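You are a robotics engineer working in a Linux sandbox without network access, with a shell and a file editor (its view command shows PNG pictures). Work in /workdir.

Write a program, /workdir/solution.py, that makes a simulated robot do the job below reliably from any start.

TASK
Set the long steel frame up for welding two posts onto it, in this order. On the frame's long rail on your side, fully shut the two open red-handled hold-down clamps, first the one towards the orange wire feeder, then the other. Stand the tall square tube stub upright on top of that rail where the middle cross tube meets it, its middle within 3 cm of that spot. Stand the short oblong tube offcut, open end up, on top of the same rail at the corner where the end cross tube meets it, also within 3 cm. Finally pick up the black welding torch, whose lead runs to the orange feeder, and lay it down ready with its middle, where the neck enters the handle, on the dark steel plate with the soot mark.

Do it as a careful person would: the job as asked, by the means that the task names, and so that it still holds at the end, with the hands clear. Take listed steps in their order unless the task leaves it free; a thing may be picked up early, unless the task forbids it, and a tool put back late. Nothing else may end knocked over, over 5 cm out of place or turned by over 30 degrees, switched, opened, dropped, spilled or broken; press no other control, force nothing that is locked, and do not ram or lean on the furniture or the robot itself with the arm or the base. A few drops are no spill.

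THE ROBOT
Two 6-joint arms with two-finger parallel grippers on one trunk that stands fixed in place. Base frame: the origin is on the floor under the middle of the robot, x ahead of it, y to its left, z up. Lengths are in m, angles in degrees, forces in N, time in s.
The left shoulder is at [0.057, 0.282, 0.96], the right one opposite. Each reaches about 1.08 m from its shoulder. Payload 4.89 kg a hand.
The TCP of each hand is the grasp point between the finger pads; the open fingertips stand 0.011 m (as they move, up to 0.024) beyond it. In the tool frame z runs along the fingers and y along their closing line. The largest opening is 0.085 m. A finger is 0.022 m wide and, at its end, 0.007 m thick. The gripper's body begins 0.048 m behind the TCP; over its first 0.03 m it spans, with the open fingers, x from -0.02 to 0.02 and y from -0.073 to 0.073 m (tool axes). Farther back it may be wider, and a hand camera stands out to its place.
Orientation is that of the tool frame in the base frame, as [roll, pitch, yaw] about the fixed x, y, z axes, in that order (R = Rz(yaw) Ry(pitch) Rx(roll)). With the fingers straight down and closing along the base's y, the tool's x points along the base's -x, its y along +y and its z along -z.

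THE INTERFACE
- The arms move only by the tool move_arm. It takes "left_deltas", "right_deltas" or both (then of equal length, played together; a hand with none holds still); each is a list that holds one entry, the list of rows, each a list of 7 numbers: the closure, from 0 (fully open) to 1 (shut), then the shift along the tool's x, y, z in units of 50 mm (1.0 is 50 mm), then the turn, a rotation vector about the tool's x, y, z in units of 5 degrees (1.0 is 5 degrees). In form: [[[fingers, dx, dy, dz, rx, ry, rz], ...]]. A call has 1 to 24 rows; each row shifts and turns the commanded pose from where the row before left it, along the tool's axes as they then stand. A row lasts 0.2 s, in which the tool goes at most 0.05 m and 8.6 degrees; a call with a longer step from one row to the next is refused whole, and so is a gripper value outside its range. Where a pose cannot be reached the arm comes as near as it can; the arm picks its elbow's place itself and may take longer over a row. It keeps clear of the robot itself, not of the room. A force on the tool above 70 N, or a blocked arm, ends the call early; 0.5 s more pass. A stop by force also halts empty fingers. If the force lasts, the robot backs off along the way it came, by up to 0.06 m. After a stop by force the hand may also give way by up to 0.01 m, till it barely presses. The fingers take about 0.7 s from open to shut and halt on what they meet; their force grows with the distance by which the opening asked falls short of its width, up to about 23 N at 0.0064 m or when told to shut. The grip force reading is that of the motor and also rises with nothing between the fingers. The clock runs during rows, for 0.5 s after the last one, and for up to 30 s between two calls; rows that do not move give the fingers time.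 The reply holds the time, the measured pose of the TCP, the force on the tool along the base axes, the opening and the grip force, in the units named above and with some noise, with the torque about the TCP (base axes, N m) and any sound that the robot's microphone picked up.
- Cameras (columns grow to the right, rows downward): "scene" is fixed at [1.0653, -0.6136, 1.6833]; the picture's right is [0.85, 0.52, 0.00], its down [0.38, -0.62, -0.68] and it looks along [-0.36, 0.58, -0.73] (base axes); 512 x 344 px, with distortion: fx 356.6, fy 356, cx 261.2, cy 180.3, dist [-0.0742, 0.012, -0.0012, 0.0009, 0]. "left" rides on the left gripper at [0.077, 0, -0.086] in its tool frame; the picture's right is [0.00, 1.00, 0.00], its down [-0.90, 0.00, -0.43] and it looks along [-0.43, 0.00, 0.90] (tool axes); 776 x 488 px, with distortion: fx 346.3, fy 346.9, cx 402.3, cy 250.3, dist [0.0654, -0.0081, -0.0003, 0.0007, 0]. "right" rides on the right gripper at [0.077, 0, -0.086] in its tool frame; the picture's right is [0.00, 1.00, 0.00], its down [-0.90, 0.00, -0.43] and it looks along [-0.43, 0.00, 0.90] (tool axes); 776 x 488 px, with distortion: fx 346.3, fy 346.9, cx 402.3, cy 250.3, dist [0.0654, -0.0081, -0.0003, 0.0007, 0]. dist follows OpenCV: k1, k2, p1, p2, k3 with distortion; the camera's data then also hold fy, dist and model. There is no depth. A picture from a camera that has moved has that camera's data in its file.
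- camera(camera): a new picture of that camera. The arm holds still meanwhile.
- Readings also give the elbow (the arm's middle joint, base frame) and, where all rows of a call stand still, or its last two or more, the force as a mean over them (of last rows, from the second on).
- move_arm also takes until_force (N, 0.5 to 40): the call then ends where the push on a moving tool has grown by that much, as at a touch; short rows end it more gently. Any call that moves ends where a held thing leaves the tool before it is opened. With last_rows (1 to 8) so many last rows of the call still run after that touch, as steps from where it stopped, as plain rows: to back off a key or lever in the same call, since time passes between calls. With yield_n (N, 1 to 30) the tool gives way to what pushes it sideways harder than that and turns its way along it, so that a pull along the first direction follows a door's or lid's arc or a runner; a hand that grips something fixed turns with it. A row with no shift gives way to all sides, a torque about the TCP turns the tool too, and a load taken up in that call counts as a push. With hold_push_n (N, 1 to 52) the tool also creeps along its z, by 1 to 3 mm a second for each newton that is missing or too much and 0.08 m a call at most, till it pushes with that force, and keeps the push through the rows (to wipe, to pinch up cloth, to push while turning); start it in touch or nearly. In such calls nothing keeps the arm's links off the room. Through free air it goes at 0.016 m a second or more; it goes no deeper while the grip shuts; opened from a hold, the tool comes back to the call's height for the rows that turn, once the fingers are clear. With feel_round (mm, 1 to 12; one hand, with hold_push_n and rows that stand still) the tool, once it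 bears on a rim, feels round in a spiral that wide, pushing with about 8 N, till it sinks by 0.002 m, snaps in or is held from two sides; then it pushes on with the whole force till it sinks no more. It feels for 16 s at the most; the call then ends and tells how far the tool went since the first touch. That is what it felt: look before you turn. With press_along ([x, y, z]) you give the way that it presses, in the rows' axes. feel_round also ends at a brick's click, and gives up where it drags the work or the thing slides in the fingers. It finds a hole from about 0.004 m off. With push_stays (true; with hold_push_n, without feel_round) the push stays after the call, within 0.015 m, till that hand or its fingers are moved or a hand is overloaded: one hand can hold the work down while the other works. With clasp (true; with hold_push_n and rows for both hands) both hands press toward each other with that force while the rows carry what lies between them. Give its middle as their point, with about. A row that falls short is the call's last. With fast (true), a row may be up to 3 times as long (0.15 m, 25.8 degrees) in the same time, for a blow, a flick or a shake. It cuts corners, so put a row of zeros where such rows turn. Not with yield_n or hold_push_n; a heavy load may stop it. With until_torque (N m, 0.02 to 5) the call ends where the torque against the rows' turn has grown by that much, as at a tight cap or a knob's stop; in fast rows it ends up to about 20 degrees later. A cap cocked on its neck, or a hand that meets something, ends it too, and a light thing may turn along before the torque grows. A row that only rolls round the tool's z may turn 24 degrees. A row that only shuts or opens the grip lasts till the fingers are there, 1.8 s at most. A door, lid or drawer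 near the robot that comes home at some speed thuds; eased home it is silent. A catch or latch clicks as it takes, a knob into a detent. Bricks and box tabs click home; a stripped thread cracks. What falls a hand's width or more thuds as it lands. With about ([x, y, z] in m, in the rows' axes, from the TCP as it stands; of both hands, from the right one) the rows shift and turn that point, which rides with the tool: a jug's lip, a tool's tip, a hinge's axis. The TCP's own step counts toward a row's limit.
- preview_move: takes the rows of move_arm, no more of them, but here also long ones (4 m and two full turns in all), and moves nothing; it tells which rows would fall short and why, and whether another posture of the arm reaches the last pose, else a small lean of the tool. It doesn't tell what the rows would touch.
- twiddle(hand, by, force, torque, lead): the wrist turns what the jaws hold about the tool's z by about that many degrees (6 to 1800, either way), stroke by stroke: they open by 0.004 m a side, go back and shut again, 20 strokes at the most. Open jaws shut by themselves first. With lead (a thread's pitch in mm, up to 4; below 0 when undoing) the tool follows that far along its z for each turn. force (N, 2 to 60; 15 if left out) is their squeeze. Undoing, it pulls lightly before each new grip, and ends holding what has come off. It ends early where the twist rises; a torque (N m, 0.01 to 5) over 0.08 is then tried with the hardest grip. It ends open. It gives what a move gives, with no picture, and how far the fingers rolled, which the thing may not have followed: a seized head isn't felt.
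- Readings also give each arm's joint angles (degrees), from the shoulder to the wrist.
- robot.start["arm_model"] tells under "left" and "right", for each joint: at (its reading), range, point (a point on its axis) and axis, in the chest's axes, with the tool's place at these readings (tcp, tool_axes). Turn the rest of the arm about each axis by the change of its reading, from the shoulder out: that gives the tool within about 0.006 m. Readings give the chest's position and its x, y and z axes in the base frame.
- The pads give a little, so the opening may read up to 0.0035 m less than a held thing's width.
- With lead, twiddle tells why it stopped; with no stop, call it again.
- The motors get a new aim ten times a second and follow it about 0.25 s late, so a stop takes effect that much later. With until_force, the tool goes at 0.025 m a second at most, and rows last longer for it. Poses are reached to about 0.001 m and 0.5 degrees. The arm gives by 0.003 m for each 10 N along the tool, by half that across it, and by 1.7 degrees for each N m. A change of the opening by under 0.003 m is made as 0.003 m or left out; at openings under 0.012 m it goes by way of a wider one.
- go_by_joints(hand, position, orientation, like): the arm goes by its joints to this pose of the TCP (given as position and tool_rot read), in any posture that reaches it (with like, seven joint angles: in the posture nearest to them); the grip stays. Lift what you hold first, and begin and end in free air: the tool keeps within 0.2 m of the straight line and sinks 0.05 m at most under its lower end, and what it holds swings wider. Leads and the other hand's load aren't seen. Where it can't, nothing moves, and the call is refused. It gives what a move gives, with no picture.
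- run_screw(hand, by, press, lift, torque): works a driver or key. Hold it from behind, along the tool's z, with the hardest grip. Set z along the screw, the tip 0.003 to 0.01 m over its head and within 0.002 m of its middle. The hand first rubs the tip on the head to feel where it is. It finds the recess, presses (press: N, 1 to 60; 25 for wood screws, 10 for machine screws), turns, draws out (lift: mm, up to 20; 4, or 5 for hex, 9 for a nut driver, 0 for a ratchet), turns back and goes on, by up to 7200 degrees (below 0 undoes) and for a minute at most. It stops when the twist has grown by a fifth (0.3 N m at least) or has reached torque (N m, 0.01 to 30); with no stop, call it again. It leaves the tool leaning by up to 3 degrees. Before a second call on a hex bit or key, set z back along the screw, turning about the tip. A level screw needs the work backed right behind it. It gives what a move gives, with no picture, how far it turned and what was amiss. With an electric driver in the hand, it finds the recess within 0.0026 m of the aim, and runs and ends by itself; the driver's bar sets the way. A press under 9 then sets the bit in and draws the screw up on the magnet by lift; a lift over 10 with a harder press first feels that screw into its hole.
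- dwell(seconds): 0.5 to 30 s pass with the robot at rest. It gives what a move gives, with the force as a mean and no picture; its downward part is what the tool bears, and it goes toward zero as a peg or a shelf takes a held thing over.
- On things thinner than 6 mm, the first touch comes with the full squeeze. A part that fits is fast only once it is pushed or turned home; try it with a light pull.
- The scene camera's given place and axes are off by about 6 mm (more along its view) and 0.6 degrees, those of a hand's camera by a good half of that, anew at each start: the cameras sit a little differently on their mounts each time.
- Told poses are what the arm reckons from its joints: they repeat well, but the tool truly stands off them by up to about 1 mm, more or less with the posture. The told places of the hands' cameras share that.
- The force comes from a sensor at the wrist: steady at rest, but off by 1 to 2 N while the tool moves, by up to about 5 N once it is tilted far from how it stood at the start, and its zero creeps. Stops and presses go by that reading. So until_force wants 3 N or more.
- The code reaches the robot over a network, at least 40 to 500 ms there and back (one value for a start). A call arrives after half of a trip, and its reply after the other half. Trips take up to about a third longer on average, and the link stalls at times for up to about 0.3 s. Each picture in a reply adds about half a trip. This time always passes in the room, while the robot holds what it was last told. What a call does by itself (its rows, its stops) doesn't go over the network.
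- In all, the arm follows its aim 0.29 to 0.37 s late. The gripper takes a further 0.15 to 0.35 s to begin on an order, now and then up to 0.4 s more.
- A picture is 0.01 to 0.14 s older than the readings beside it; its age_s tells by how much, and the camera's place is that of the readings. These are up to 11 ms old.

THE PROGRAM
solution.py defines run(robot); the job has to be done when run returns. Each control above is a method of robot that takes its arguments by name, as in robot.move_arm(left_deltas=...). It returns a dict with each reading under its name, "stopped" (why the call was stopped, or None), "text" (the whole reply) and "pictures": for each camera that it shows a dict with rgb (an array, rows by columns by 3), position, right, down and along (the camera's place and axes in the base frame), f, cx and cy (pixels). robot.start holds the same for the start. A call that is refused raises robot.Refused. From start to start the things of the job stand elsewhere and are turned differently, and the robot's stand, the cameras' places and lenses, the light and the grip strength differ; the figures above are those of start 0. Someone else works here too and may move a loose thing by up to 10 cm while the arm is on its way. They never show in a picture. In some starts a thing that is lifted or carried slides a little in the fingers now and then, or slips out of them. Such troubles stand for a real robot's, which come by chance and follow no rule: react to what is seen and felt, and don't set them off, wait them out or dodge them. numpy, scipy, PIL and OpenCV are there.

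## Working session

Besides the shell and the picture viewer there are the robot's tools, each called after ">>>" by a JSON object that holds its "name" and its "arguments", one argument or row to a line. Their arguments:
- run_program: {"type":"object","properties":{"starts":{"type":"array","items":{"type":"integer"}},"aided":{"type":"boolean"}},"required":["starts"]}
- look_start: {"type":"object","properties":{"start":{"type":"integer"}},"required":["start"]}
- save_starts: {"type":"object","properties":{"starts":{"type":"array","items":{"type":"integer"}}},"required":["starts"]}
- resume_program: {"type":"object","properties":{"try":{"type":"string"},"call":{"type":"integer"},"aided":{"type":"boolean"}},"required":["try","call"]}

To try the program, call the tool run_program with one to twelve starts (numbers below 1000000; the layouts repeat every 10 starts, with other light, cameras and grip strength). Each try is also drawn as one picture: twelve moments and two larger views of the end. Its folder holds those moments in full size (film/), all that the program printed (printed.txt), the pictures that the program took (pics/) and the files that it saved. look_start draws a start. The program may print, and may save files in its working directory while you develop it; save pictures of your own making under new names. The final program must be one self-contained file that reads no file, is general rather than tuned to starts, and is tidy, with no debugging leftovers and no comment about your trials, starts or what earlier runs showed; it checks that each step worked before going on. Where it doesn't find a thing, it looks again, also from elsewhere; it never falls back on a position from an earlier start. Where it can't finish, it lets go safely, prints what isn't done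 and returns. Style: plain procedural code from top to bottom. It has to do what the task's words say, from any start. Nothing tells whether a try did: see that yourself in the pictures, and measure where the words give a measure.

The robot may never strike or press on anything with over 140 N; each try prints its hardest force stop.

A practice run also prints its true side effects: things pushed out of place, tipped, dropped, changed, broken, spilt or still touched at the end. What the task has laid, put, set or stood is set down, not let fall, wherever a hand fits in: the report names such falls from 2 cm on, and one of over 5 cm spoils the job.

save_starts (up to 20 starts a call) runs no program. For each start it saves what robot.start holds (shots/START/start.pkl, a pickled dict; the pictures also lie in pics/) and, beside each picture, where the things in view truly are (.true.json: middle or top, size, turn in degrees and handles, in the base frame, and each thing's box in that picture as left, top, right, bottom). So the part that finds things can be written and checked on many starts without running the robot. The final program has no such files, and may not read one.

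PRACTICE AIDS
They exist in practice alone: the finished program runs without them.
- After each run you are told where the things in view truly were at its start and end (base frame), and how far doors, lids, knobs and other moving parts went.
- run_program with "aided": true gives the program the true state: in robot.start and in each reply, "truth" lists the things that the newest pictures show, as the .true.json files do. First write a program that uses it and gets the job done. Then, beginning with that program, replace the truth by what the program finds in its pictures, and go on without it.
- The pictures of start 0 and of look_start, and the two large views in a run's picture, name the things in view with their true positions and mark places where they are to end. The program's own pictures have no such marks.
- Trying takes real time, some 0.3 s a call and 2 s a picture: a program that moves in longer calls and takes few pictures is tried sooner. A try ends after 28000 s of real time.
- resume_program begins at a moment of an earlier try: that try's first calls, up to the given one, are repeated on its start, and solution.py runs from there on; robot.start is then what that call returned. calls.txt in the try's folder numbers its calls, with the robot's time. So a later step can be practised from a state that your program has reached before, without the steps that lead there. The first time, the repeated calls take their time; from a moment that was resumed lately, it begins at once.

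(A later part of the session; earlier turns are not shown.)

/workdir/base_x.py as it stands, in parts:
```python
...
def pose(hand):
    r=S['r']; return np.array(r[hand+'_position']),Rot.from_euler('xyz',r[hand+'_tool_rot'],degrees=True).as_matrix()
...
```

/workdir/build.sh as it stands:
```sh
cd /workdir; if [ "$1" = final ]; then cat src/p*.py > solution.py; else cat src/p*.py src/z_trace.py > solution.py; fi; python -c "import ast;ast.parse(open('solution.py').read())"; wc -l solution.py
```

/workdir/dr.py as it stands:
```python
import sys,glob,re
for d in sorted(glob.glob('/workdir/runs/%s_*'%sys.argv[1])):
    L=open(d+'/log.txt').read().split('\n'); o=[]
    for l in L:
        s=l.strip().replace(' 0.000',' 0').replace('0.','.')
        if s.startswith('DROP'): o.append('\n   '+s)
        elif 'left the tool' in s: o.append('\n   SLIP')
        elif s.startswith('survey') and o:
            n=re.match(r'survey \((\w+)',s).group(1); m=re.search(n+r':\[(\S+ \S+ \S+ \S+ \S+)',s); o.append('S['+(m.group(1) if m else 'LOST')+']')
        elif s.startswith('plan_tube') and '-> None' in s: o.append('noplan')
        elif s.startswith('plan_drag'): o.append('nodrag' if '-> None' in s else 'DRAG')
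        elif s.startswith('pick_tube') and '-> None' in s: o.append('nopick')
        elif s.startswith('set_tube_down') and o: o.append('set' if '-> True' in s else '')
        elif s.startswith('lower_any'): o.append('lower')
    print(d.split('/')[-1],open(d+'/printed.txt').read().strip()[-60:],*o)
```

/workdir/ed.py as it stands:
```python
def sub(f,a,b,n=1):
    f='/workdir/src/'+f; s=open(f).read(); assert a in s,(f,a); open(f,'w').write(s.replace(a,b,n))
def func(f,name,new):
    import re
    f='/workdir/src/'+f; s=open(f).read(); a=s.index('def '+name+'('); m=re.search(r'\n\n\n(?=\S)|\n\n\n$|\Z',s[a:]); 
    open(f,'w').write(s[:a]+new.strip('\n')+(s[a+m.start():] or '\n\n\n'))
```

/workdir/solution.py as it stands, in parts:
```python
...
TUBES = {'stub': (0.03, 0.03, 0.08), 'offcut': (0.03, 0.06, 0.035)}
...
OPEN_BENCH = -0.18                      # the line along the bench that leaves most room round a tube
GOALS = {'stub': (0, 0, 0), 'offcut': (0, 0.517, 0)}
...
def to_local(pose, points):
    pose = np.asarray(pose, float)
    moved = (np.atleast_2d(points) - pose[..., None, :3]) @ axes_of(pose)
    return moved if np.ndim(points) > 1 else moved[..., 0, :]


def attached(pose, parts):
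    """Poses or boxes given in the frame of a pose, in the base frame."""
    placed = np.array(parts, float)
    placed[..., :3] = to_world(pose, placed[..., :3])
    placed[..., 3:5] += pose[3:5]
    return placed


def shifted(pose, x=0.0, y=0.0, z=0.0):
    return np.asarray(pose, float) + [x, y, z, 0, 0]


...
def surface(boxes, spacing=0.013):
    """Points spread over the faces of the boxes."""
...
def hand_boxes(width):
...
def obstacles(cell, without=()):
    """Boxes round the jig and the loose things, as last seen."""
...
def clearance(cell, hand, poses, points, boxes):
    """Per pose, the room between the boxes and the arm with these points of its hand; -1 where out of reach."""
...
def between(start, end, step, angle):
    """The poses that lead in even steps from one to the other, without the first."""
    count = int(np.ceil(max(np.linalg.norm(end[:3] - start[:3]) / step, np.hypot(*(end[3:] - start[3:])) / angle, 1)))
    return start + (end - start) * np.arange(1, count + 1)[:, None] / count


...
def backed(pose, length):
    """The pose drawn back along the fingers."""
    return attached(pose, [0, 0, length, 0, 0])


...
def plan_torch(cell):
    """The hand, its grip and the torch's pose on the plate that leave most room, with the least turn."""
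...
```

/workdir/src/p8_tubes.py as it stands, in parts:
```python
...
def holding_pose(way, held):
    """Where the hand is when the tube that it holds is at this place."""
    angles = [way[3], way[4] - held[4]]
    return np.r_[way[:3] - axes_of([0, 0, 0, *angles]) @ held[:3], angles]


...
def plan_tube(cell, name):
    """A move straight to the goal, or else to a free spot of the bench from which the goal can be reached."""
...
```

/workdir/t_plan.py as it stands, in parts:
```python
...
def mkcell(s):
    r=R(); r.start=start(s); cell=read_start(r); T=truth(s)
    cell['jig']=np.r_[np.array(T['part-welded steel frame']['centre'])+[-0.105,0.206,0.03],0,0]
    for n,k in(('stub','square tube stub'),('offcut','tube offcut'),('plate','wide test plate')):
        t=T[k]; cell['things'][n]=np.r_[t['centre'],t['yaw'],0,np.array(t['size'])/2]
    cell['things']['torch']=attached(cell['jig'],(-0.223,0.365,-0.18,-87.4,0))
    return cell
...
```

>>> {"name": "run_program", "arguments": {
  "starts": [80,81,82,83,84,85,86,87,88,89],
  "aided": true
}}

```text
start 80: the program ran to its end; ended at 625 s after 204 calls; force stops 2, the hardest at 70 N; side effects: offcut tipped; offcut was dropped, not set down; tube offcut was let fall 8 cm into its place; picture: runs/022_start80/film.png
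truly, at the start (base frame, m): plain rail near clamp middle [0.807, 0.197, 0.984], turned to 62.0 degrees (shut 0.0, open 62.0); plain rail far clamp middle [0.811, -0.284, 0.984], turned to 62.0 degrees (shut 0.0, open 62.0); square tube stub middle [0.653, -0.445, 0.8], turned 85.0 degrees; part-welded steel frame middle [0.999, -0.255, 0.91], turned -180.0 degrees; tube offcut middle [0.656, -0.139, 0.777], turned -135.0 degrees; black welding torch middle [0.707, 0.364, 0.773], turned 44.0 degrees; wide test plate middle [0.716, 0.01, 0.762], turned -115.0 degrees; plain rail near clamp bar middle [0.837, 0.197, 0.996], turned to 90.0 degrees (shut 0.0, open 90.0)
truly, at the end (base frame, m): plain rail near clamp middle [0.787, 0.197, 0.962], turned to -0.0 degrees (shut 0.0, open 62.0); plain rail far clamp middle [0.791, -0.284, 0.962], turned to -0.0 degrees (shut 0.0, open 62.0); square tube stub middle [0.889, -0.048, 0.98], turned 90.0 degrees; part-welded steel frame middle [0.999, -0.256, 0.91], turned -180.0 degrees; tube offcut middle [0.885, 0.194, 0.777], turned 66.0 degrees; black welding torch middle [0.707, 0.364, 0.773], turned 44.0 degrees; wide test plate middle [0.716, 0.01, 0.762], turned -115.0 degrees; orange wire feeder volts dial middle [0.367, 0.742, 0.94], turned to -0.0 degrees (shut -50.0, open 55.0)
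truly, parts that move: plain rail near clamp turns from 0 (shut) to 62 (open) degrees: 62 at the start, -0 to 62 on the way, -0 at the end; plain rail far clamp turns from 0 (shut) to 62 (open) degrees: 62 at the start, -0 to 62 on the way, -0 at the end; plain rail near clamp bar turns from 0 (shut) to 90 (open) degrees: 90 at the start, 0 to 90 on the way, 0 at the end; cross tube clamp bar turns from 0 (shut) to 90 (open) degrees: 0 at the start, 0 to 0 on the way, 0 at the end; plain rail far clamp bar turns from 0 (shut) to 90 (open) degrees: 90 at the start, 0 to 90 on the way, 0 at the end; cross tube clamp turns from 0 (shut) to 62 (open) degrees: -0 at the start, -0 to -0 on the way, -0 at the end; end tube clamp turns from 0 (shut) to 62 (open) degrees: -0 at the start, -0 to -0 on the way, -0 at the end; end tube clamp bar turns from 0 (shut) to 90 (open) degrees: 0 at the start, 0 to 0 on the way, 0 at the end
Not done: stand the offcut; lay the torch

start 81: the program ran to its end; ended at 845 s after 274 calls; force stops 0; side effects: offcut tipped; picture: runs/022_start81/film.png
truly, at the start (base frame, m): plain rail near clamp middle [0.807, 0.197, 0.984], turned to 62.0 degrees (shut 0.0, open 62.0); plain rail far clamp middle [0.811, -0.284, 0.984], turned to 62.0 degrees (shut 0.0, open 62.0); square tube stub middle [0.617, -0.602, 0.8], turned 18.0 degrees; part-welded steel frame middle [0.999, -0.256, 0.91], turned 180.0 degrees; tube offcut middle [0.742, -0.128, 0.777], turned 165.0 degrees; black welding torch middle [0.707, 0.364, 0.773], turned 44.0 degrees; wide test plate middle [0.74, 0.019, 0.762], turned -60.0 degrees; orange wire feeder volts dial middle [0.368, 0.742, 0.94], turned to -0.0 degrees (shut -50.0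, open 55.0); orange wire feeder wire speed dial middle [0.368, 0.837, 0.94], turned to -0.0 degrees (shut -50.0, open 55.0); plain rail far clamp bar middle [0.84, -0.284, 0.996], turned to 90.0 degrees (shut 0.0, open 90.0); new gas nozzle middle [0.45, 0.665, 0.8], turned 180.0 degrees
truly, at the end (base frame, m): plain rail near clamp middle [0.787, 0.197, 0.962], turned to -0.0 degrees (shut 0.0, open 62.0); plain rail far clamp middle [0.791, -0.284, 0.962], turned to -0.0 degrees (shut 0.0, open 62.0); square tube stub middle [0.895, -0.052, 0.98], turned -1.0 degrees; part-welded steel frame middle [0.999, -0.256, 0.91], turned 180.0 degrees; tube offcut middle [0.897, 0.465, 0.957], turned 0.0 degrees; black welding torch middle [0.707, 0.364, 0.773], turned 44.0 degrees; wide test plate middle [0.74, 0.019, 0.762], turned -60.0 degrees; orange wire feeder volts dial middle [0.368, 0.742, 0.94], turned to -0.0 degrees (shut -50.0, open 55.0)
truly, parts that move: plain rail near clamp turns from 0 (shut) to 62 (open) degrees: 62 at the start, -0 to 62 on the way, -0 at the end; plain rail far clamp turns from 0 (shut) to 62 (open) degrees: 62 at the start, -0 to 62 on the way, -0 at the end; orange wire feeder volts dial turns from -50 (shut) to 55 (open) degrees: -0 at the start, -0 to -0 on the way, -0 at the end; orange wire feeder wire speed dial turns from -50 (shut) to 55 (open) degrees: -0 at the start, -0 to -0 on the way, -0 at the end; plain rail far clamp bar turns from 0 (shut) to 90 (open) degrees: 90 at the start, 0 to 90 on the way, 0 at the end; plain rail near clamp bar turns from 0 (shut) to 90 (open) degrees: 90 at the start, 0 to 90 on the way, 0 at the end; cross tube clamp bar turns from 0 (shut) to 90 (open) degrees: 0 at the start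, 0 to 0 on the way, 0 at the end; cross tube clamp turns from 0 (shut) to 62 (open) degrees: -0 at the start, -0 to -0 on the way, -0 at the end
All steps are done.

start 82: the program ran to its end; ended at 1167 s after 362 calls; force stops 0; side effects: offcut tipped; offcut was dropped, not set down; tube offcut was let fall 6 cm into its place; picture: runs/022_start82/film.png
truly, at the start (base frame, m): plain rail near clamp middle [0.907, 0.147, 0.984], turned to 62.0 degrees (shut 0.0, open 62.0); plain rail far clamp middle [0.911, -0.334, 0.984], turned to 62.0 degrees (shut 0.0, open 62.0); square tube stub middle [0.838, -0.648, 0.8], turned -130.0 degrees; part-welded steel frame middle [1.099, -0.305, 0.91], turned -180.0 degrees; tube offcut middle [0.822, -0.241, 0.777], turned 71.0 degrees; black welding torch middle [0.807, 0.314, 0.773], turned 44.0 degrees; wide test plate middle [0.776, -0.017, 0.762], turned 161.0 degrees
truly, at the end (base frame, m): plain rail near clamp middle [0.887, 0.147, 0.962], turned to -0.0 degrees (shut 0.0, open 62.0); plain rail far clamp middle [0.891, -0.334, 0.962], turned to -0.0 degrees (shut 0.0, open 62.0); square tube stub middle [0.99, -0.093, 0.98], turned -91.0 degrees; part-welded steel frame middle [1.099, -0.306, 0.91], turned -180.0 degrees; tube offcut middle [1.034, 0.281, 0.775], turned -2.0 degrees; black welding torch middle [0.807, 0.314, 0.773], turned 44.0 degrees; wide test plate middle [0.776, -0.017, 0.762], turned 161.0 degrees; orange wire feeder volts dial middle [0.467, 0.693, 0.94], turned to -0.0 degrees (shut -50.0, open 55.0); orange wire feeder trigger mode switch middle [0.467, 0.69, 0.872], turned to -35.0 degrees (shut -35.0, open 35.0); orange wire feeder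 wire speed dial middle [0.467, 0.788, 0.94], turned to -0.0 degrees (shut -50.0, open 55.0)
truly, parts that move: plain rail near clamp turns from 0 (shut) to 62 (open) degrees: 62 at the start, -0 to 62 on the way, -0 at the end; plain rail far clamp turns from 0 (shut) to 62 (open) degrees: 62 at the start, -0 to 62 on the way, -0 at the end; plain rail near clamp bar turns from 0 (shut) to 90 (open) degrees: 90 at the start, 0 to 90 on the way, 0 at the end; black welding torch trigger slides from 0 (shut) to 4 (open) mm: -0 at the start, -0 to -0 on the way, -0 at the end; orange wire feeder volts dial turns from -50 (shut) to 55 (open) degrees: -0 at the start, -0 to -0 on the way, -0 at the end; orange wire feeder wire speed dial turns from -50 (shut) to 55 (open) degrees: -0 at the start, -0 to -0 on the way, -0 at the end; orange wire feeder trigger mode switch turns from -35 (shut) to 35 (open) degrees: -35 at the start, -35 to -35 on the way, -35 at the end; plain rail far clamp bar turns from 0 (shut) to 90 (open) degrees: 90 at the start, 0 to 90 on the way, 0 at the end
Not done: stand the offcut; lay the torch

start 83: the program ran to its end; ended at 536 s after 190 calls; force stops 2, the hardest at 70 N; side effects: offcut tipped; picture: runs/022_start83/film.png
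truly, at the start (base frame, m): plain rail near clamp middle [0.857, 0.197, 0.984], turned to 62.0 degrees (shut 0.0, open 62.0); plain rail far clamp middle [0.861, -0.284, 0.984], turned to 62.0 degrees (shut 0.0, open 62.0); square tube stub middle [0.753, -0.175, 0.8], turned 19.0 degrees; part-welded steel frame middle [1.049, -0.255, 0.91], turned -180.0 degrees; tube offcut middle [0.727, -0.239, 0.777], turned 87.0 degrees; black welding torch middle [0.757, 0.364, 0.773], turned 44.0 degrees; wide test plate middle [0.75, -0.038, 0.762], turned -66.0 degrees
truly, at the end (base frame, m): plain rail near clamp middle [0.837, 0.197, 0.962], turned to -0.0 degrees (shut 0.0, open 62.0); plain rail far clamp middle [0.841, -0.284, 0.962], turned to -0.0 degrees (shut 0.0, open 62.0); square tube stub middle [0.942, -0.046, 0.98], turned -90.0 degrees; part-welded steel frame middle [1.049, -0.256, 0.91], turned -180.0 degrees; tube offcut middle [0.949, 0.472, 0.957], turned 90.0 degrees; black welding torch middle [0.757, 0.364, 0.773], turned 44.0 degrees; wide test plate middle [0.75, -0.038, 0.762], turned -66.0 degrees; orange wire feeder volts dial middle [0.417, 0.742, 0.94], turned to -0.0 degrees (shut -50.0, open 55.0); orange wire feeder trigger mode switch middle [0.417, 0.74, 0.872], turned to -35.0 degrees (shut -35.0, open 35.0)
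truly, parts that move: plain rail near clamp turns from 0 (shut) to 62 (open) degrees: 62 at the start, -0 to 62 on the way, -0 at the end; plain rail far clamp turns from 0 (shut) to 62 (open) degrees: 62 at the start, -0 to 62 on the way, -0 at the end; plain rail near clamp bar turns from 0 (shut) to 90 (open) degrees: 90 at the start, 0 to 90 on the way, 0 at the end; plain rail far clamp bar turns from 0 (shut) to 90 (open) degrees: 90 at the start, 0 to 90 on the way, 0 at the end; cross tube clamp bar turns from 0 (shut) to 90 (open) degrees: 0 at the start, 0 to 0 on the way, 0 at the end; end tube clamp turns from 0 (shut) to 62 (open) degrees: -0 at the start, -0 to -0 on the way, -0 at the end; orange wire feeder volts dial turns from -50 (shut) to 55 (open) degrees: -0 at the start, -0 to -0 on the way, -0 at the end; orange wire feeder trigger mode switch turns from -35 (shut) to 35 (open) degrees: -35 at the start, -35 to -35 on the way, -35 at the end
All steps are done.

start 84: the program ran to its end; ended at 640 s after 217 calls; force stops 2, the hardest at 70 N; side effects: offcut tipped; picture: runs/022_start84/film.png
truly, at the start (base frame, m): plain rail near clamp middle [0.857, 0.197, 0.984], turned to 62.0 degrees (shut 0.0, open 62.0); plain rail far clamp middle [0.861, -0.284, 0.984], turned to 62.0 degrees (shut 0.0, open 62.0); square tube stub middle [0.792, -0.466, 0.8], turned -62.0 degrees; part-welded steel frame middle [1.049, -0.256, 0.91], turned 180.0 degrees; tube offcut middle [0.758, -0.151, 0.777], turned -58.0 degrees; black welding torch middle [0.757, 0.364, 0.773], turned 44.0 degrees; wide test plate middle [0.784, 0.002, 0.762], turned 177.0 degrees; plain rail near clamp bar middle [0.887, 0.197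, 0.996], turned to 90.0 degrees (shut 0.0, open 90.0); plain rail far clamp bar middle [0.89, -0.284, 0.996], turned to 90.0 degrees (shut 0.0, open 90.0)
truly, at the end (base frame, m): plain rail near clamp middle [0.837, 0.197, 0.962], turned to -0.0 degrees (shut 0.0, open 62.0); plain rail far clamp middle [0.841, -0.284, 0.962], turned to -0.0 degrees (shut 0.0, open 62.0); square tube stub middle [0.946, -0.048, 0.98], turned -90.0 degrees; part-welded steel frame middle [1.049, -0.256, 0.91], turned 180.0 degrees; tube offcut middle [0.947, 0.468, 0.957], turned 180.0 degrees; black welding torch middle [0.757, 0.364, 0.772], turned 43.0 degrees; wide test plate middle [0.784, 0.002, 0.762], turned 177.0 degrees; orange wire feeder volts dial middle [0.418, 0.742, 0.94], turned to -0.0 degrees (shut -50.0, open 55.0); orange wire feeder trigger mode switch middle [0.418, 0.74, 0.872], turned to -35.0 degrees (shut -35.0, open 35.0)
truly, parts that move: plain rail near clamp turns from 0 (shut) to 62 (open) degrees: 62 at the start, -0 to 62 on the way, -0 at the end; plain rail far clamp turns from 0 (shut) to 62 (open) degrees: 62 at the start, -0 to 62 on the way, -0 at the end; plain rail near clamp bar turns from 0 (shut) to 90 (open) degrees: 90 at the start, 0 to 90 on the way, 0 at the end; plain rail far clamp bar turns from 0 (shut) to 90 (open) degrees: 90 at the start, 0 to 90 on the way, 0 at the end; cross tube clamp bar turns from 0 (shut) to 90 (open) degrees: 0 at the start, 0 to 0 on the way, 0 at the end; end tube clamp turns from 0 (shut) to 62 (open) degrees: -0 at the start, -0 to -0 on the way, -0 at the end; orange wire feeder volts dial turns from -50 (shut) to 55 (open) degrees: -0 at the start, -0 to -0 on the way, -0 at the end;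 orange wire feeder trigger mode switch turns from -35 (shut) to 35 (open) degrees: -35 at the start, -35 to -35 on the way, -35 at the end
All steps are done.

start 85: the program ran to its end; ended at 506 s after 177 calls; force stops 0; side effects: stub tipped; offcut tipped; picture: runs/022_start85/film.png
truly, at the start (base frame, m): plain rail near clamp middle [0.907, 0.197, 0.984], turned to 62.0 degrees (shut 0.0, open 62.0); plain rail far clamp middle [0.911, -0.284, 0.984], turned to 62.0 degrees (shut 0.0, open 62.0); square tube stub middle [0.832, -0.284, 0.8], turned -71.0 degrees; part-welded steel frame middle [1.099, -0.256, 0.91], turned 180.0 degrees; tube offcut middle [0.759, -0.165, 0.777], turned -131.0 degrees; black welding torch middle [0.807, 0.364, 0.773], turned 44.0 degrees; wide test plate middle [0.815, 0.031, 0.762], turned -177.0 degrees; plain rail near clamp bar middle [0.937, 0.197, 0.996], turned to 90.0 degrees (shut 0.0, open 90.0)
truly, at the end (base frame, m): plain rail near clamp middle [0.887, 0.197, 0.962], turned to -0.0 degrees (shut 0.0, open 62.0); plain rail far clamp middle [0.891, -0.284, 0.962], turned to -0.0 degrees (shut 0.0, open 62.0); square tube stub middle [0.998, -0.047, 0.98], turned -90.0 degrees; part-welded steel frame middle [1.099, -0.256, 0.91], turned 180.0 degrees; tube offcut middle [0.995, 0.47, 0.957], turned -90.0 degrees; black welding torch middle [0.807, 0.364, 0.773], turned 44.0 degrees; wide test plate middle [0.815, 0.031, 0.762], turned -177.0 degrees; orange wire feeder volts dial middle [0.468, 0.742, 0.94], turned to -0.0 degrees (shut -50.0, open 55.0); orange wire feeder trigger mode switch middle [0.468, 0.74, 0.872], turned to -35.0 degrees (shut -35.0, open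 35.0)
truly, parts that move: plain rail near clamp turns from 0 (shut) to 62 (open) degrees: 62 at the start, -0 to 62 on the way, -0 at the end; plain rail far clamp turns from 0 (shut) to 62 (open) degrees: 62 at the start, -0 to 62 on the way, -0 at the end; plain rail near clamp bar turns from 0 (shut) to 90 (open) degrees: 90 at the start, 0 to 90 on the way, 0 at the end; plain rail far clamp bar turns from 0 (shut) to 90 (open) degrees: 90 at the start, 0 to 90 on the way, 0 at the end; orange wire feeder volts dial turns from -50 (shut) to 55 (open) degrees: -0 at the start, -0 to -0 on the way, -0 at the end; orange wire feeder trigger mode switch turns from -35 (shut) to 35 (open) degrees: -35 at the start, -35 to -35 on the way, -35 at the end; end tube clamp turns from 0 (shut) to 62 (open) degrees: -0 at the start, -0 to -0 on the way, -0 at the end; end tube clamp bar turns from 0 (shut) to 90 (open) degrees: 0 at the start, 0 to 0 on the way, 0 at the end
All steps are done.

start 86: the program ran to its end; ended at 835 s after 262 calls; force stops 1, the hardest at 70 N; side effects: stub tipped; stub on the floor; stub was dropped, not set down; picture: runs/022_start86/film.png
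truly, at the start (base frame, m): plain rail near clamp middle [0.807, 0.197, 0.984], turned to 62.0 degrees (shut 0.0, open 62.0); plain rail far clamp middle [0.811, -0.284, 0.984], turned to 62.0 degrees (shut 0.0, open 62.0); square tube stub middle [0.616, -0.447, 0.8], turned 148.0 degrees; part-welded steel frame middle [0.999, -0.256, 0.91], turned 180.0 degrees; tube offcut middle [0.737, -0.152, 0.777], turned -99.0 degrees; black welding torch middle [0.707, 0.364, 0.773], turned 44.0 degrees; wide test plate middle [0.745, -0.032, 0.762], turned -115.0 degrees; plain rail far clamp bar middle [0.84, -0.284, 0.996], turned to 90.0 degrees (shut 0.0, open 90.0); plain rail near clamp bar middle [0.837, 0.197, 0.996], turned to 90.0 degrees (shut 0.0, open 90.0)
truly, at the end (base frame, m): plain rail near clamp middle [0.787, 0.197, 0.962], turned to -0.0 degrees (shut 0.0, open 62.0); plain rail far clamp middle [0.791, -0.284, 0.962], turned to -0.0 degrees (shut 0.0, open 62.0); square tube stub middle [0.237, -0.56, 0.015], turned -122.0 degrees; part-welded steel frame middle [0.999, -0.256, 0.91], turned 180.0 degrees; tube offcut middle [0.737, -0.152, 0.777], turned -99.0 degrees; black welding torch middle [0.707, 0.364, 0.773], turned 44.0 degrees; wide test plate middle [0.745, -0.032, 0.762], turned -115.0 degrees; orange wire feeder volts dial middle [0.368, 0.742, 0.94], turned to -0.0 degrees (shut -50.0, open 55.0)
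truly, parts that move: plain rail near clamp turns from 0 (shut) to 62 (open) degrees: 62 at the start, -0 to 62 on the way, -0 at the end; plain rail far clamp turns from 0 (shut) to 62 (open) degrees: 62 at the start, -0 to 62 on the way, -0 at the end; plain rail far clamp bar turns from 0 (shut) to 90 (open) degrees: 90 at the start, 0 to 90 on the way, 0 at the end; plain rail near clamp bar turns from 0 (shut) to 90 (open) degrees: 90 at the start, 0 to 90 on the way, 0 at the end; cross tube clamp bar turns from 0 (shut) to 90 (open) degrees: 0 at the start, 0 to 0 on the way, 0 at the end; cross tube clamp turns from 0 (shut) to 62 (open) degrees: -0 at the start, -0 to -0 on the way, -0 at the end; end tube clamp turns from 0 (shut) to 62 (open) degrees: -0 at the start, -0 to -0 on the way, -0 at the end; end tube clamp bar turns from 0 (shut) to 90 (open) degrees: 0 at the start, 0 to 0 on the way, 0 at the end
Not done: stand the stub; stand the offcut; lay the torch

start 87: the program ran to its end; ended at 484 s after 173 calls; force stops 1, the hardest at 70 N; side effects: offcut tipped; picture: runs/022_start87/film.png
truly, at the start (base frame, m): plain rail near clamp middle [0.807, 0.197, 0.984], turned to 62.0 degrees (shut 0.0, open 62.0); plain rail far clamp middle [0.811, -0.284, 0.984], turned to 62.0 degrees (shut 0.0, open 62.0); square tube stub middle [0.697, -0.483, 0.8], turned -98.0 degrees; part-welded steel frame middle [0.999, -0.256, 0.91], turned 180.0 degrees; tube offcut middle [0.655, -0.188, 0.777], turned -154.0 degrees; black welding torch middle [0.707, 0.364, 0.773], turned 44.0 degrees; wide test plate middle [0.758, -0.156, 0.762], turned -99.0 degrees; plain rail far clamp bar middle [0.84, -0.284, 0.996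], turned to 90.0 degrees (shut 0.0, open 90.0); plain rail near clamp bar middle [0.837, 0.197, 0.996], turned to 90.0 degrees (shut 0.0, open 90.0)
truly, at the end (base frame, m): plain rail near clamp middle [0.787, 0.197, 0.962], turned to -0.0 degrees (shut 0.0, open 62.0); plain rail far clamp middle [0.791, -0.284, 0.962], turned to -0.0 degrees (shut 0.0, open 62.0); square tube stub middle [0.895, -0.049, 0.98], turned 180.0 degrees; part-welded steel frame middle [0.999, -0.256, 0.91], turned 180.0 degrees; tube offcut middle [0.895, 0.469, 0.957], turned 90.0 degrees; black welding torch middle [0.707, 0.364, 0.773], turned 44.0 degrees; wide test plate middle [0.758, -0.156, 0.762], turned -99.0 degrees; orange wire feeder volts dial middle [0.368, 0.742, 0.94], turned to -0.0 degrees (shut -50.0, open 55.0)
truly, parts that move: plain rail near clamp turns from 0 (shut) to 62 (open) degrees: 62 at the start, -0 to 62 on the way, -0 at the end; plain rail far clamp turns from 0 (shut) to 62 (open) degrees: 62 at the start, -0 to 62 on the way, -0 at the end; plain rail far clamp bar turns from 0 (shut) to 90 (open) degrees: 90 at the start, 0 to 90 on the way, 0 at the end; plain rail near clamp bar turns from 0 (shut) to 90 (open) degrees: 90 at the start, 0 to 90 on the way, 0 at the end; cross tube clamp bar turns from 0 (shut) to 90 (open) degrees: 0 at the start, 0 to 0 on the way, 0 at the end; cross tube clamp turns from 0 (shut) to 62 (open) degrees: -0 at the start, -0 to -0 on the way, -0 at the end; end tube clamp turns from 0 (shut) to 62 (open) degrees: -0 at the start, -0 to -0 on the way, -0 at the end; end tube clamp bar turns from 0 (shut) to 90 (open) degrees: 0 at the start, 0 to 0 on the way, 0 at the end
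All steps are done.

start 88: the program ran to its end; ended at 1099 s after 361 calls; force stops 2, the hardest at 70 N; side effects: offcut tipped; offcut on the floor; offcut was dropped, not set down; picture: runs/022_start88/film.png
truly, at the start (base frame, m): plain rail near clamp middle [0.907, 0.197, 0.984], turned to 62.0 degrees (shut 0.0, open 62.0); plain rail far clamp middle [0.911, -0.284, 0.984], turned to 62.0 degrees (shut 0.0, open 62.0); square tube stub middle [0.823, -0.361, 0.8], turned 97.0 degrees; part-welded steel frame middle [1.099, -0.256, 0.91], turned 180.0 degrees; tube offcut middle [0.834, -0.148, 0.777], turned 117.0 degrees; black welding torch middle [0.807, 0.364, 0.773], turned 44.0 degrees; wide test plate middle [0.825, 0.077, 0.762], turned 0.0 degrees
truly, at the end (base frame, m): plain rail near clamp middle [0.887, 0.197, 0.962], turned to -0.0 degrees (shut 0.0, open 62.0); plain rail far clamp middle [0.891, -0.284, 0.962], turned to -0.0 degrees (shut 0.0, open 62.0); square tube stub middle [0.993, -0.047, 0.98], turned 90.0 degrees; part-welded steel frame middle [1.099, -0.256, 0.91], turned 180.0 degrees; tube offcut middle [0.38, 0.301, 0.017], turned 166.0 degrees; black welding torch middle [0.807, 0.364, 0.773], turned 44.0 degrees; wide test plate middle [0.825, 0.077, 0.762], turned 0.0 degrees; used gas nozzle middle [0.84, 0.179, 0.774], turned 44.0 degrees
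truly, parts that move: plain rail near clamp turns from 0 (shut) to 62 (open) degrees: 62 at the start, -0 to 62 on the way, -0 at the end; plain rail far clamp turns from 0 (shut) to 62 (open) degrees: 62 at the start, -0 to 62 on the way, -0 at the end; plain rail near clamp bar turns from 0 (shut) to 90 (open) degrees: 90 at the start, 0 to 90 on the way, 0 at the end; plain rail far clamp bar turns from 0 (shut) to 90 (open) degrees: 90 at the start, 0 to 90 on the way, 0 at the end; end tube clamp turns from 0 (shut) to 62 (open) degrees: -0 at the start, -0 to -0 on the way, -0 at the end; end tube clamp bar turns from 0 (shut) to 90 (open) degrees: 0 at the start, 0 to 0 on the way, 0 at the end; cross tube clamp bar turns from 0 (shut) to 90 (open) degrees: 0 at the start, 0 to 0 on the way, 0 at the end; black welding torch trigger slides from 0 (shut) to 4 (open) mm: -0 at the start, -0 to -0 on the way, -0 at the end
Not done: stand the offcut; lay the torch

start 89: the program ran to its end; ended at 743 s after 250 calls; force stops 1, the hardest at 70 N; side effects: offcut tipped; picture: runs/022_start89/film.png
truly, at the start (base frame, m): plain rail near clamp middle [0.857, 0.197, 0.984], turned to 62.0 degrees (shut 0.0, open 62.0); plain rail far clamp middle [0.861, -0.284, 0.984], turned to 62.0 degrees (shut 0.0, open 62.0); square tube stub middle [0.786, -0.339, 0.8], turned -63.0 degrees; part-welded steel frame middle [1.049, -0.256, 0.91], turned 180.0 degrees; tube offcut middle [0.81, -0.13, 0.777], turned 131.0 degrees; black welding torch middle [0.757, 0.364, 0.773], turned 44.0 degrees; wide test plate middle [0.689, -0.002, 0.762], turned -85.0 degrees; plain rail far clamp bar middle [0.89, -0.284, 0.996], turned to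 90.0 degrees (shut 0.0, open 90.0)
truly, at the end (base frame, m): plain rail near clamp middle [0.837, 0.197, 0.962], turned to -0.0 degrees (shut 0.0, open 62.0); plain rail far clamp middle [0.841, -0.284, 0.962], turned to -0.0 degrees (shut 0.0, open 62.0); square tube stub middle [0.947, -0.049, 0.98], turned -180.0 degrees; part-welded steel frame middle [1.049, -0.256, 0.91], turned 180.0 degrees; tube offcut middle [0.946, 0.468, 0.957], turned 0.0 degrees; black welding torch middle [0.757, 0.364, 0.773], turned 44.0 degrees; wide test plate middle [0.689, -0.002, 0.762], turned -85.0 degrees; orange wire feeder volts dial middle [0.418, 0.742, 0.94], turned to -0.0 degrees (shut -50.0, open 55.0)
truly, parts that move: plain rail near clamp turns from 0 (shut) to 62 (open) degrees: 62 at the start, -0 to 62 on the way, -0 at the end; plain rail far clamp turns from 0 (shut) to 62 (open) degrees: 62 at the start, -0 to 62 on the way, -0 at the end; plain rail far clamp bar turns from 0 (shut) to 90 (open) degrees: 90 at the start, 0 to 90 on the way, 0 at the end; plain rail near clamp bar turns from 0 (shut) to 90 (open) degrees: 90 at the start, 0 to 90 on the way, 0 at the end; cross tube clamp bar turns from 0 (shut) to 90 (open) degrees: 0 at the start, 0 to 0 on the way, 0 at the end; end tube clamp turns from 0 (shut) to 62 (open) degrees: -0 at the start, -0 to -0 on the way, -0 at the end; orange wire feeder volts dial turns from -50 (shut) to 55 (open) degrees: -0 at the start, -0 to -0 on the way, -0 at the end; orange wire feeder trigger mode switch turns from -35 (shut) to 35 (open) degrees: -35 at the start, -35 to -35 on the way, -35 at the end
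All steps are done.
```

```bash
cd /workdir; python dr.py 022
```

```text
022_start80 Not done: stand the offcut; lay the torch 
   DROP stub at 8/55 [-.192 -.323 -.060]  S[.754 -.417 .771 94 90] set  
   DROP offcut at 31/69 [-.188 .283 -.058]  S[.885 .196 .773 66 0] noplan nodrag S[.885 .196 .773 67 0] noplan nodrag S[.886 .195 .773 67 0] noplan nodrag S[.885 .196 .773 66 0] noplan nodrag S[.886 .196 .773 67 0] noplan nodrag
022_start81 All steps are done. 
   DROP stub at 5/67 [-.187 -.550 -.062]  S[.755 -.603 .775 157 90]  
   SLIP  S[.671 -.568 .775 145 90]  
   SLIP  S[.661 -.490 .774 166 90] set  
   DROP offcut at 36/67 [-.192 .397 -.061]  S[.740 .432 .774 12 -90] set 
   SLIP   S[.693 -.152 .776 45 -90] set
022_start82 Not done: stand the offcut; lay the torch 
   DROP stub at 35/65 [-.189 -.074 -.062]  S[.871 -.166 .774 -1.420 -90] set set  
   DROP offcut at 38/71 [-.193 .369 -.058]  S[1.018 -.389 .973 -4 -90] noplan nodrag S[1.042 .422 .956 91 0] nopick S[1.039 .422 .956 90 0] nopick S[1.040 .423 .956 91 0] nopick S[1.045 .423 .956 91 0] nopick S[1.043 -.389 .969 91 90] noplan nodrag S[1.039 .422 .956 90 0] nopick S[1.043 -.389 .969 91 90] noplan nodrag S[1.043 .422 .956 90 0] nopick S[1.042 .422 .956 91 0] nopick S[1.038 .422 .956 91 0] nopick
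022_start83 All steps are done. 
   DROP stub at 17/36 [-.160 -.000 -.005]  S[.795 .020 .774 102 -90] set nopick S[.725 -.186 .775 89 0]  
   DROP offcut at 34/71 [-.190 .292 -.058]  S[.851 .333 .775 49 0] set
022_start84 All steps are done. 
   DROP stub at 31/55 [-.190 -.000 -.048]  S[.839 -.087 .775 167 90] 
   SLIP   S[.840 -.088 .774 165 90] set set  
   DROP offcut at 28/67 [-.191 .263 -.058]  S[.812 .214 .776 29 0] set
022_start85 All steps are done. 
   DROP stub at 24/39 [-.160 0 .049]  S[.819 -.253 .772 50 90] set  
   DROP offcut at 27/70 [-.190 .203 -.058]  S[.824 .093 .775 83 0] set
022_start86 Not done: stand the stub; stand the offcut; lay the torch 
   SLIP   S[LOST] S[.909 -.343 .979 -2 0] nopick S[LOST] S[.896 -.342 .981 -.000 0] nopick S[LOST] S[LOST] S[LOST]
022_start87 All steps are done. 
   DROP stub at 11/54 [-.189 -.270 -.062]  S[.736 -.325 .799 37 0] set  
   DROP offcut at 25/73 [-.190 .146 -.058]  S[.628 -.038 .777 128 0] set
022_start88 Not done: stand the offcut; lay the torch 
   DROP stub at 14/45 [-.160 -.120 -.063]  lower S[.838 -.359 .772 7 -90] set set  
   DROP offcut at 3/60 [-.190 .007 -.058]  S[.827 -.059 .772 121 90] set nopick S[.738 -.102 .772 -.714 90]  
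   SLIP  S[.710 .364 .776 -.214 90] nopick S[.756 .394 .787 -8 90] noplan nodrag S[.710 .363 .776 -.214 90] nopick S[.756 .395 .787 -10 90] noplan nodrag S[.710 .410 .776 -.214 90] nopick S[.793 .243 .774 30 0] nopick S[1.011 -.127 .954 92 0] nopick S[.792 .242 .774 30 0] nopick
022_start89 All steps are done. 
   DROP stub at 22/46 [-.190 0 -.047]  S[.820 -.031 .772 140 90] nopick S[.876 .016 .772 141 90] set set  
   DROP offcut at 42/69 [-.189 .458 -.062]  S[.835 .378 .775 148 90]  set set set
```

```bash
cd /workdir; for s in 022_start86 022_start88 020_start77; do echo == $s; grep "find_jig" runs/$s/log.txt | cut -c1-80; n=$(grep -n "left the tool" runs/$s/log.txt | tail -1 | cut -d: -f1); sed -n "$((n-9)),$((n+1))p" runs/$s/log.txt | grep -v search | sed 's/ 0.000/ 0/g; s/ -0.000/ 0/g; s/0\.\([0-9]\)/.\1/g' | cut -c1-250; done
```

```text
== 022_start86
 find_jig -> [0.895 -0.048 0.939 -0.500 0.000] 3s
    #71 PIC right stub[.616, -.447, .8]/148.0/0 in hand [-.006 -.001 -.107 -32 36]
    #72 mv r t171 [.591 -.431 .854] z.8540 F[-2.6, -.1, .3] w.0703 uf10  
    #73 PIC right stub[.616, -.447, .8]/148.0/0 in hand [-.008 0 -.061 -33 36]
    #74 mv r t176 [.614 -.445 .817] z.8173 F[-2.7, -.2, .4] w.0703 uf10  
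    #75 PIC right stub[.616, -.447, .8]/148.0/0 in hand [-.008 -.001 -.015 -33 36]
    #76 mv r t180 [.614 -.445 .817] z.8172 F[-3.1, -.3, .5] w.0300   
    #77 mv r t182 [.614 -.446 .877] z.8774 F[-2.6, .0, -.1] w.0000  STOP ): the held thing left the tool; the commanded pose is now the measured one 
   seen_in_hand right [-.009 0 -.016 0 -36 .015 .015 .040] -> [-.009 0 -.016 0 -36 .015 .015 .040]
== 022_start88
 find_jig -> [0.996 -0.047 0.937 -0.214 0.000]
    #253 mv l t681 [.734 -.103 .788] z.7877 F[.3, .0, .3] w.0605   
    #254 mv l t682 [.734 -.103 .848] z.8476 F[.0, .0, -.1] w.0605   
   seen_in_hand left [.000 0 -.016 0 -70 .015 .030 .018] -> [-.001 0 -.015 0 -70 .015 .030 .018] 4s
    #255 PIC left offcut[.74, -.104, .835]/-15.0/90 in hand [-.001 .001 -.014 -178 -20]
   set_tube_down offcut left [-.001 0 -.015 0 -70 .015 .030 .018] -> False 12s
    route -> (([.734 -.103 .938 -178 -20] [.761 -.103 .938 -178 -20] [.761 .470 .938 -.214 70] [.761 .470 .995 -.214 70] [.984 .470 .995 -.214 70]) -.037) 6s
    travel left [.984 .470 .995 -.214 70] (offcut) .450 -> False 6s
     route -> (([.734 -.103 .938 -178 -20] [.761 -.103 .938 -178 -20] [.761 .470 .938 -.214 70] [.761 .470 .995 -.214 70] [.984 .470 .995 -.214 70]) -.035) 6s
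     #256 mv l t701 [.741 -.103 .938] z.9378 F[.3, .1, .9] w.0205  STOP ): the held thing left the tool; the commanded pose is now the measured one ['heard: thud']
    seen_in_hand left [-.001 0 -.015 0 -70 .015 .030 .018] -> [-.001 0 -.015 0 -70 .015 .030 .018]
== 020_start77
 find_jig -> [0.896 -0.047 0.938 -0.262 0.000]
    #322 mv l t893 [.637 -.132 .789] z.7887 F[-.6, -.3, -1.7] w.0600   
    #323 mv l t895 [.637 -.132 .849] z.8487 F[-.5, -.2, -3.2] w.0600   
   seen_in_hand left [.000 0 -.016 0 -70 .015 .030 .018] -> [-.003 0 -.015 0 -70 .015 .030 .018]
    #324 PIC left offcut[.644, -.134, .835]/155.0/90 in hand [-.003 0 -.015 -198 -20]
   set_tube_down offcut left [-.003 0 -.015 0 -70 .015 .030 .018] -> False 5s
    route -> (([.637 -.132 .969 -198 -20] [.661 -.132 .969 -198 -20] [.661 .471 .969 -.262 70] [.661 .471 .999 -.262 70] [.885 .471 .999 -.262 70]) -.180) 3s
    travel left [.885 .471 .999 -.262 70] (offcut) .450 -> False 2s
     route -> (([.637 -.132 .969 -198 -20] [.661 -.132 .969 -198 -20] [.661 .471 .969 -.262 70] [.661 .471 .999 -.262 70] [.885 .471 .999 -.262 70]) -.180) 2s
     #325 mv l t908 [.661 .044 .968] z.9684 F[.3, -1.4, -.4] w.0492  STOP ): the held thing left the tool; the commanded pose is now the measured one ['heard: thud']
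    seen_in_hand left [-.003 0 -.015 0 -70 .015 .030 .018] -> [-.003 0 -.015 0 -70 .015 .030 .018]
```

```bash
cd /workdir; python - <<'E'
from ed import *
func('p8_tubes.py','lifted','''
def lifted(cell, hand, name, pose, held):
    """The pose to which a tube is first lifted: in from the bench's edge, else straight up or drawn back."""
    points, boxes = surface(np.vstack([hand_boxes(2 * held[6]), held])), obstacles(cell, [name])[1:]
    inward = shifted(pose, x=max(OPEN_BENCH - to_local(cell['jig'], pose[:3])[0], 0), z=0.06)
    if clearance(cell, hand, between(pose, inward, 0.02, 8), points, boxes).min() > 0.015:
        return inward
    lifts = [shifted(backed(pose, back), z=up) for back, up in ((0, 0.06), (0.04, 0.03), (0.08, 0.005))]
    return lifts[clearance(cell, hand, lifts, points, boxes).clip(None, 0.015).argmax()]
''')
E
cat > t_l.py <<'E'
from t_plan import *
for s in range(10):
    cell=mkcell(s); o=[]
    for name in TUBES:
        t=time.time(); pl=plan_tube(cell,name); hand,way,held,op,tg=pl; pose=holding_pose(way,held)
        o.append('%s %s x%.3f lift%s %.0fs'%(name,hand,to_local(cell['jig'],way[:3])[0],(lifted(cell,hand,name,pose,held)-pose)[:3].round(3),time.time()-t))
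        cell['things'][name]=attached(cell['jig'],(*np.add(GOALS[name],(0,0,TUBES[name][2]/2)),0,0,*np.array(TUBES[name])/2))
    print(s,*o,plan_torch(cell) is not None,flush=True)
E
python t_l.py; sh build.sh final; awk 'length>120' solution.py; python -m pyflakes solution.py 2>&1 | head; diff solution_v016.py solution.py; md5sum solution.py
```

```text
0 stub right x-0.241 lift[0.063 0.    0.06 ] 3s offcut left x-0.238 lift[0.065 0.    0.06 ] 4s True
1 stub right x-0.277 lift[0.098 0.    0.06 ] 3s offcut left x-0.152 lift[0.   0.   0.06] 5s True
2 stub right x-0.156 lift[0.   0.   0.06] 3s offcut left x-0.172 lift[0.004 0.    0.06 ] 3s True
3 stub right x-0.191 lift[0.012 0.    0.06 ] 4s offcut left x-0.217 lift[0.048 0.    0.06 ] 3s True
4 stub right x-0.152 lift[0.   0.   0.06] 3s offcut left x-0.186 lift[0.015 0.    0.06 ] 3s True
5 stub right x-0.162 lift[0.   0.   0.06] 3s offcut left x-0.235 lift[0.063 0.    0.06 ] 2s True
6 stub right x-0.278 lift[0.1  0.   0.06] 2s offcut left x-0.157 lift[0.   0.   0.06] 4s True
7 stub right x-0.197 lift[0.019 0.    0.06 ] 2s offcut left x-0.239 lift[0.   0.   0.06] 3s True
8 stub right x-0.171 lift[0.   0.   0.06] 3s offcut left x-0.160 lift[0.   0.   0.06] 3s True
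9 stub right x-0.158 lift[0.   0.   0.06] 3s offcut left x-0.134 lift[0.   0.   0.06] 3s True
1342 solution.py
python3.13: No module named pyflakes
21a22
> OPEN_BENCH = -0.18                      # the line along the bench that leaves most room round a tube
617c618,620
<     """The corners of a free way, and the share of the wanted room that it lacks. Loads stay low over the bench."""
---
>     """The corners of a free way, and the share of the wanted room that it lacks.
> 
>     Loads stay low over the bench and away from its edge."""
624,625c627,630
<     best = ([], np.inf)
<     for height, lane in ((height, lane) for height in heights for lane in lanes):
---
>     options, best = [(height, lane) for height in heights for lane in lanes], ([], np.inf)
>     if loaded:
>         options.sort(key=lambda option: option[0] + 1.5 * max(cell['jig'][0] - 0.19 - option[1][1], 0))
>     for height, lane in options:
985c990,994
<     """The pose to which a tube is first lifted: straight up, or drawn back where something is in the way."""
---
>     """The pose to which a tube is first lifted: in from the bench's edge, else straight up or drawn back."""
>     points, boxes = surface(np.vstack([hand_boxes(2 * held[6]), held])), obstacles(cell, [name])[1:]
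>     inward = shifted(pose, x=max(OPEN_BENCH - to_local(cell['jig'], pose[:3])[0], 0), z=0.06)
>     if clearance(cell, hand, between(pose, inward, 0.02, 8), points, boxes).min() > 0.015:
>         return inward
987,988c996
<     points = surface(np.vstack([hand_boxes(2 * held[6]), held]))
<     return lifts[clearance(cell, hand, lifts, points, obstacles(cell, [name])[1:]).clip(None, 0.015).argmax()]
---
>     return lifts[clearance(cell, hand, lifts, points, boxes).clip(None, 0.015).argmax()]
1145a1154,1201
> def freeing_pulls(cell, tube, boxes):
>     """Unhindered shifts along the bench that would leave more room round the tube, the best first."""
>     pulls = np.array([length * turn(2, bearing)[:, 0]
>                       for bearing, length in grid(np.arange(0, 360, 15), (0, 0.04, 0.07, 0.1, 0.13))])
>     body, shares = surface(tube[None]), np.linspace(0.15, 1, 6)[:, None, None]
>     rooms = np.array([distance(boxes, body + shares * pull).min(1) for pull in pulls])
>     x, y, _ = to_local(cell['jig'], tube[:3] + pulls).T
>     ease = rooms[:, -1].clip(None, 0.06) - 0.3 * np.abs(x - OPEN_BENCH) - 0.2 * (np.abs(y) - 0.45).clip(0)
>     useful = (ease > ease[0] + 0.008) & (rooms.min(1) > min(rooms[0, 0], 0.003) - 0.002) & (x > BENCH_EDGE + 0.06)
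>     return pulls[useful][np.argsort(-(ease + rooms.min(1).clip(None, 0.01))[useful])]
> 
> 
> def plan_drag(cell, name):
>     """For a tube on the bench that is too hemmed in to grip: a hand, its pose on the tube's top, and the pull."""
>     tube, boxes, points = cell['things'][name], obstacles(cell, [name]), surface(hand_boxes(0))
>     if foot_of(tube) > cell['jig'][2] + BENCH + 0.01:
>         return None
>     for pull in freeing_pulls(cell, tube, boxes[1:])[:12]:
>         options = []
>         for heading, tilt in grid(spread(50, 25), (12, 28, 44, 56)):
>             start = np.r_[tube[:2], foot_of(tube) + height_of(tube), heading, tilt]
>             start = attached(start, (0.011, 0, finger_reach(0), 0, 0))
>             line = [backed(start, back) for back in (0.09, 0.04, 0)]
>             line += list(between(start, shifted(start, *pull), 0.02, 8))
>             for hand in SIDES:
>                 room = clearance(cell, hand, line, points, boxes).min()
>                 if room > 0.004:
>                     options.append((min(room, 0.012) - 0.0001 * tilt - 0.00002 * abs(heading), hand, start))
>         for _, hand, start in sorted(options, key=lambda option: -option[0])[:3]:
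>             if free_way(cell, hand, parked_pose(hand), backed(start, 0.09), 0):
>                 return hand, start, pull
>     return None
> 
> 
> def drag_tube(cell, name, hand, start, pull):
>     """Presses lightly on the tube with the shut fingertips and draws it along the bench."""
>     park(cell, other_hand(hand))
>     set_opening(cell, hand, 0)
>     if travel(cell, hand, backed(start, 0.09)):
>         start = unwound(cell, hand, start)
>         near = glide(cell, hand, [backed(start, 0.008)], 0.006, until_force=10)
>         if near and touch_down(cell, hand, shifted(backed(start, 0.008), z=-0.025), 4) is not None:
>             pressed = shifted(hand_pose(cell, hand), z=-0.002)
>             glide(cell, hand, [pressed, shifted(pressed, *pull)], 0.005, until_force=25)
>             cell['things'][name][:2] += hand_pose(cell, hand)[:2] - pressed[:2]
>         glide(cell, hand, [backed(hand_pose(cell, hand), 0.09)], 0.02)
> 
> 
1156a1213,1215
>             plan = plan_drag(cell, name)
>             if plan is not None:
>                 drag_tube(cell, name, *plan)
1159c1218
<         if misses == 3:
---
>         if misses == 5:
7d7a8f33615992dfc110a7505f0b3ab8  solution.py
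```

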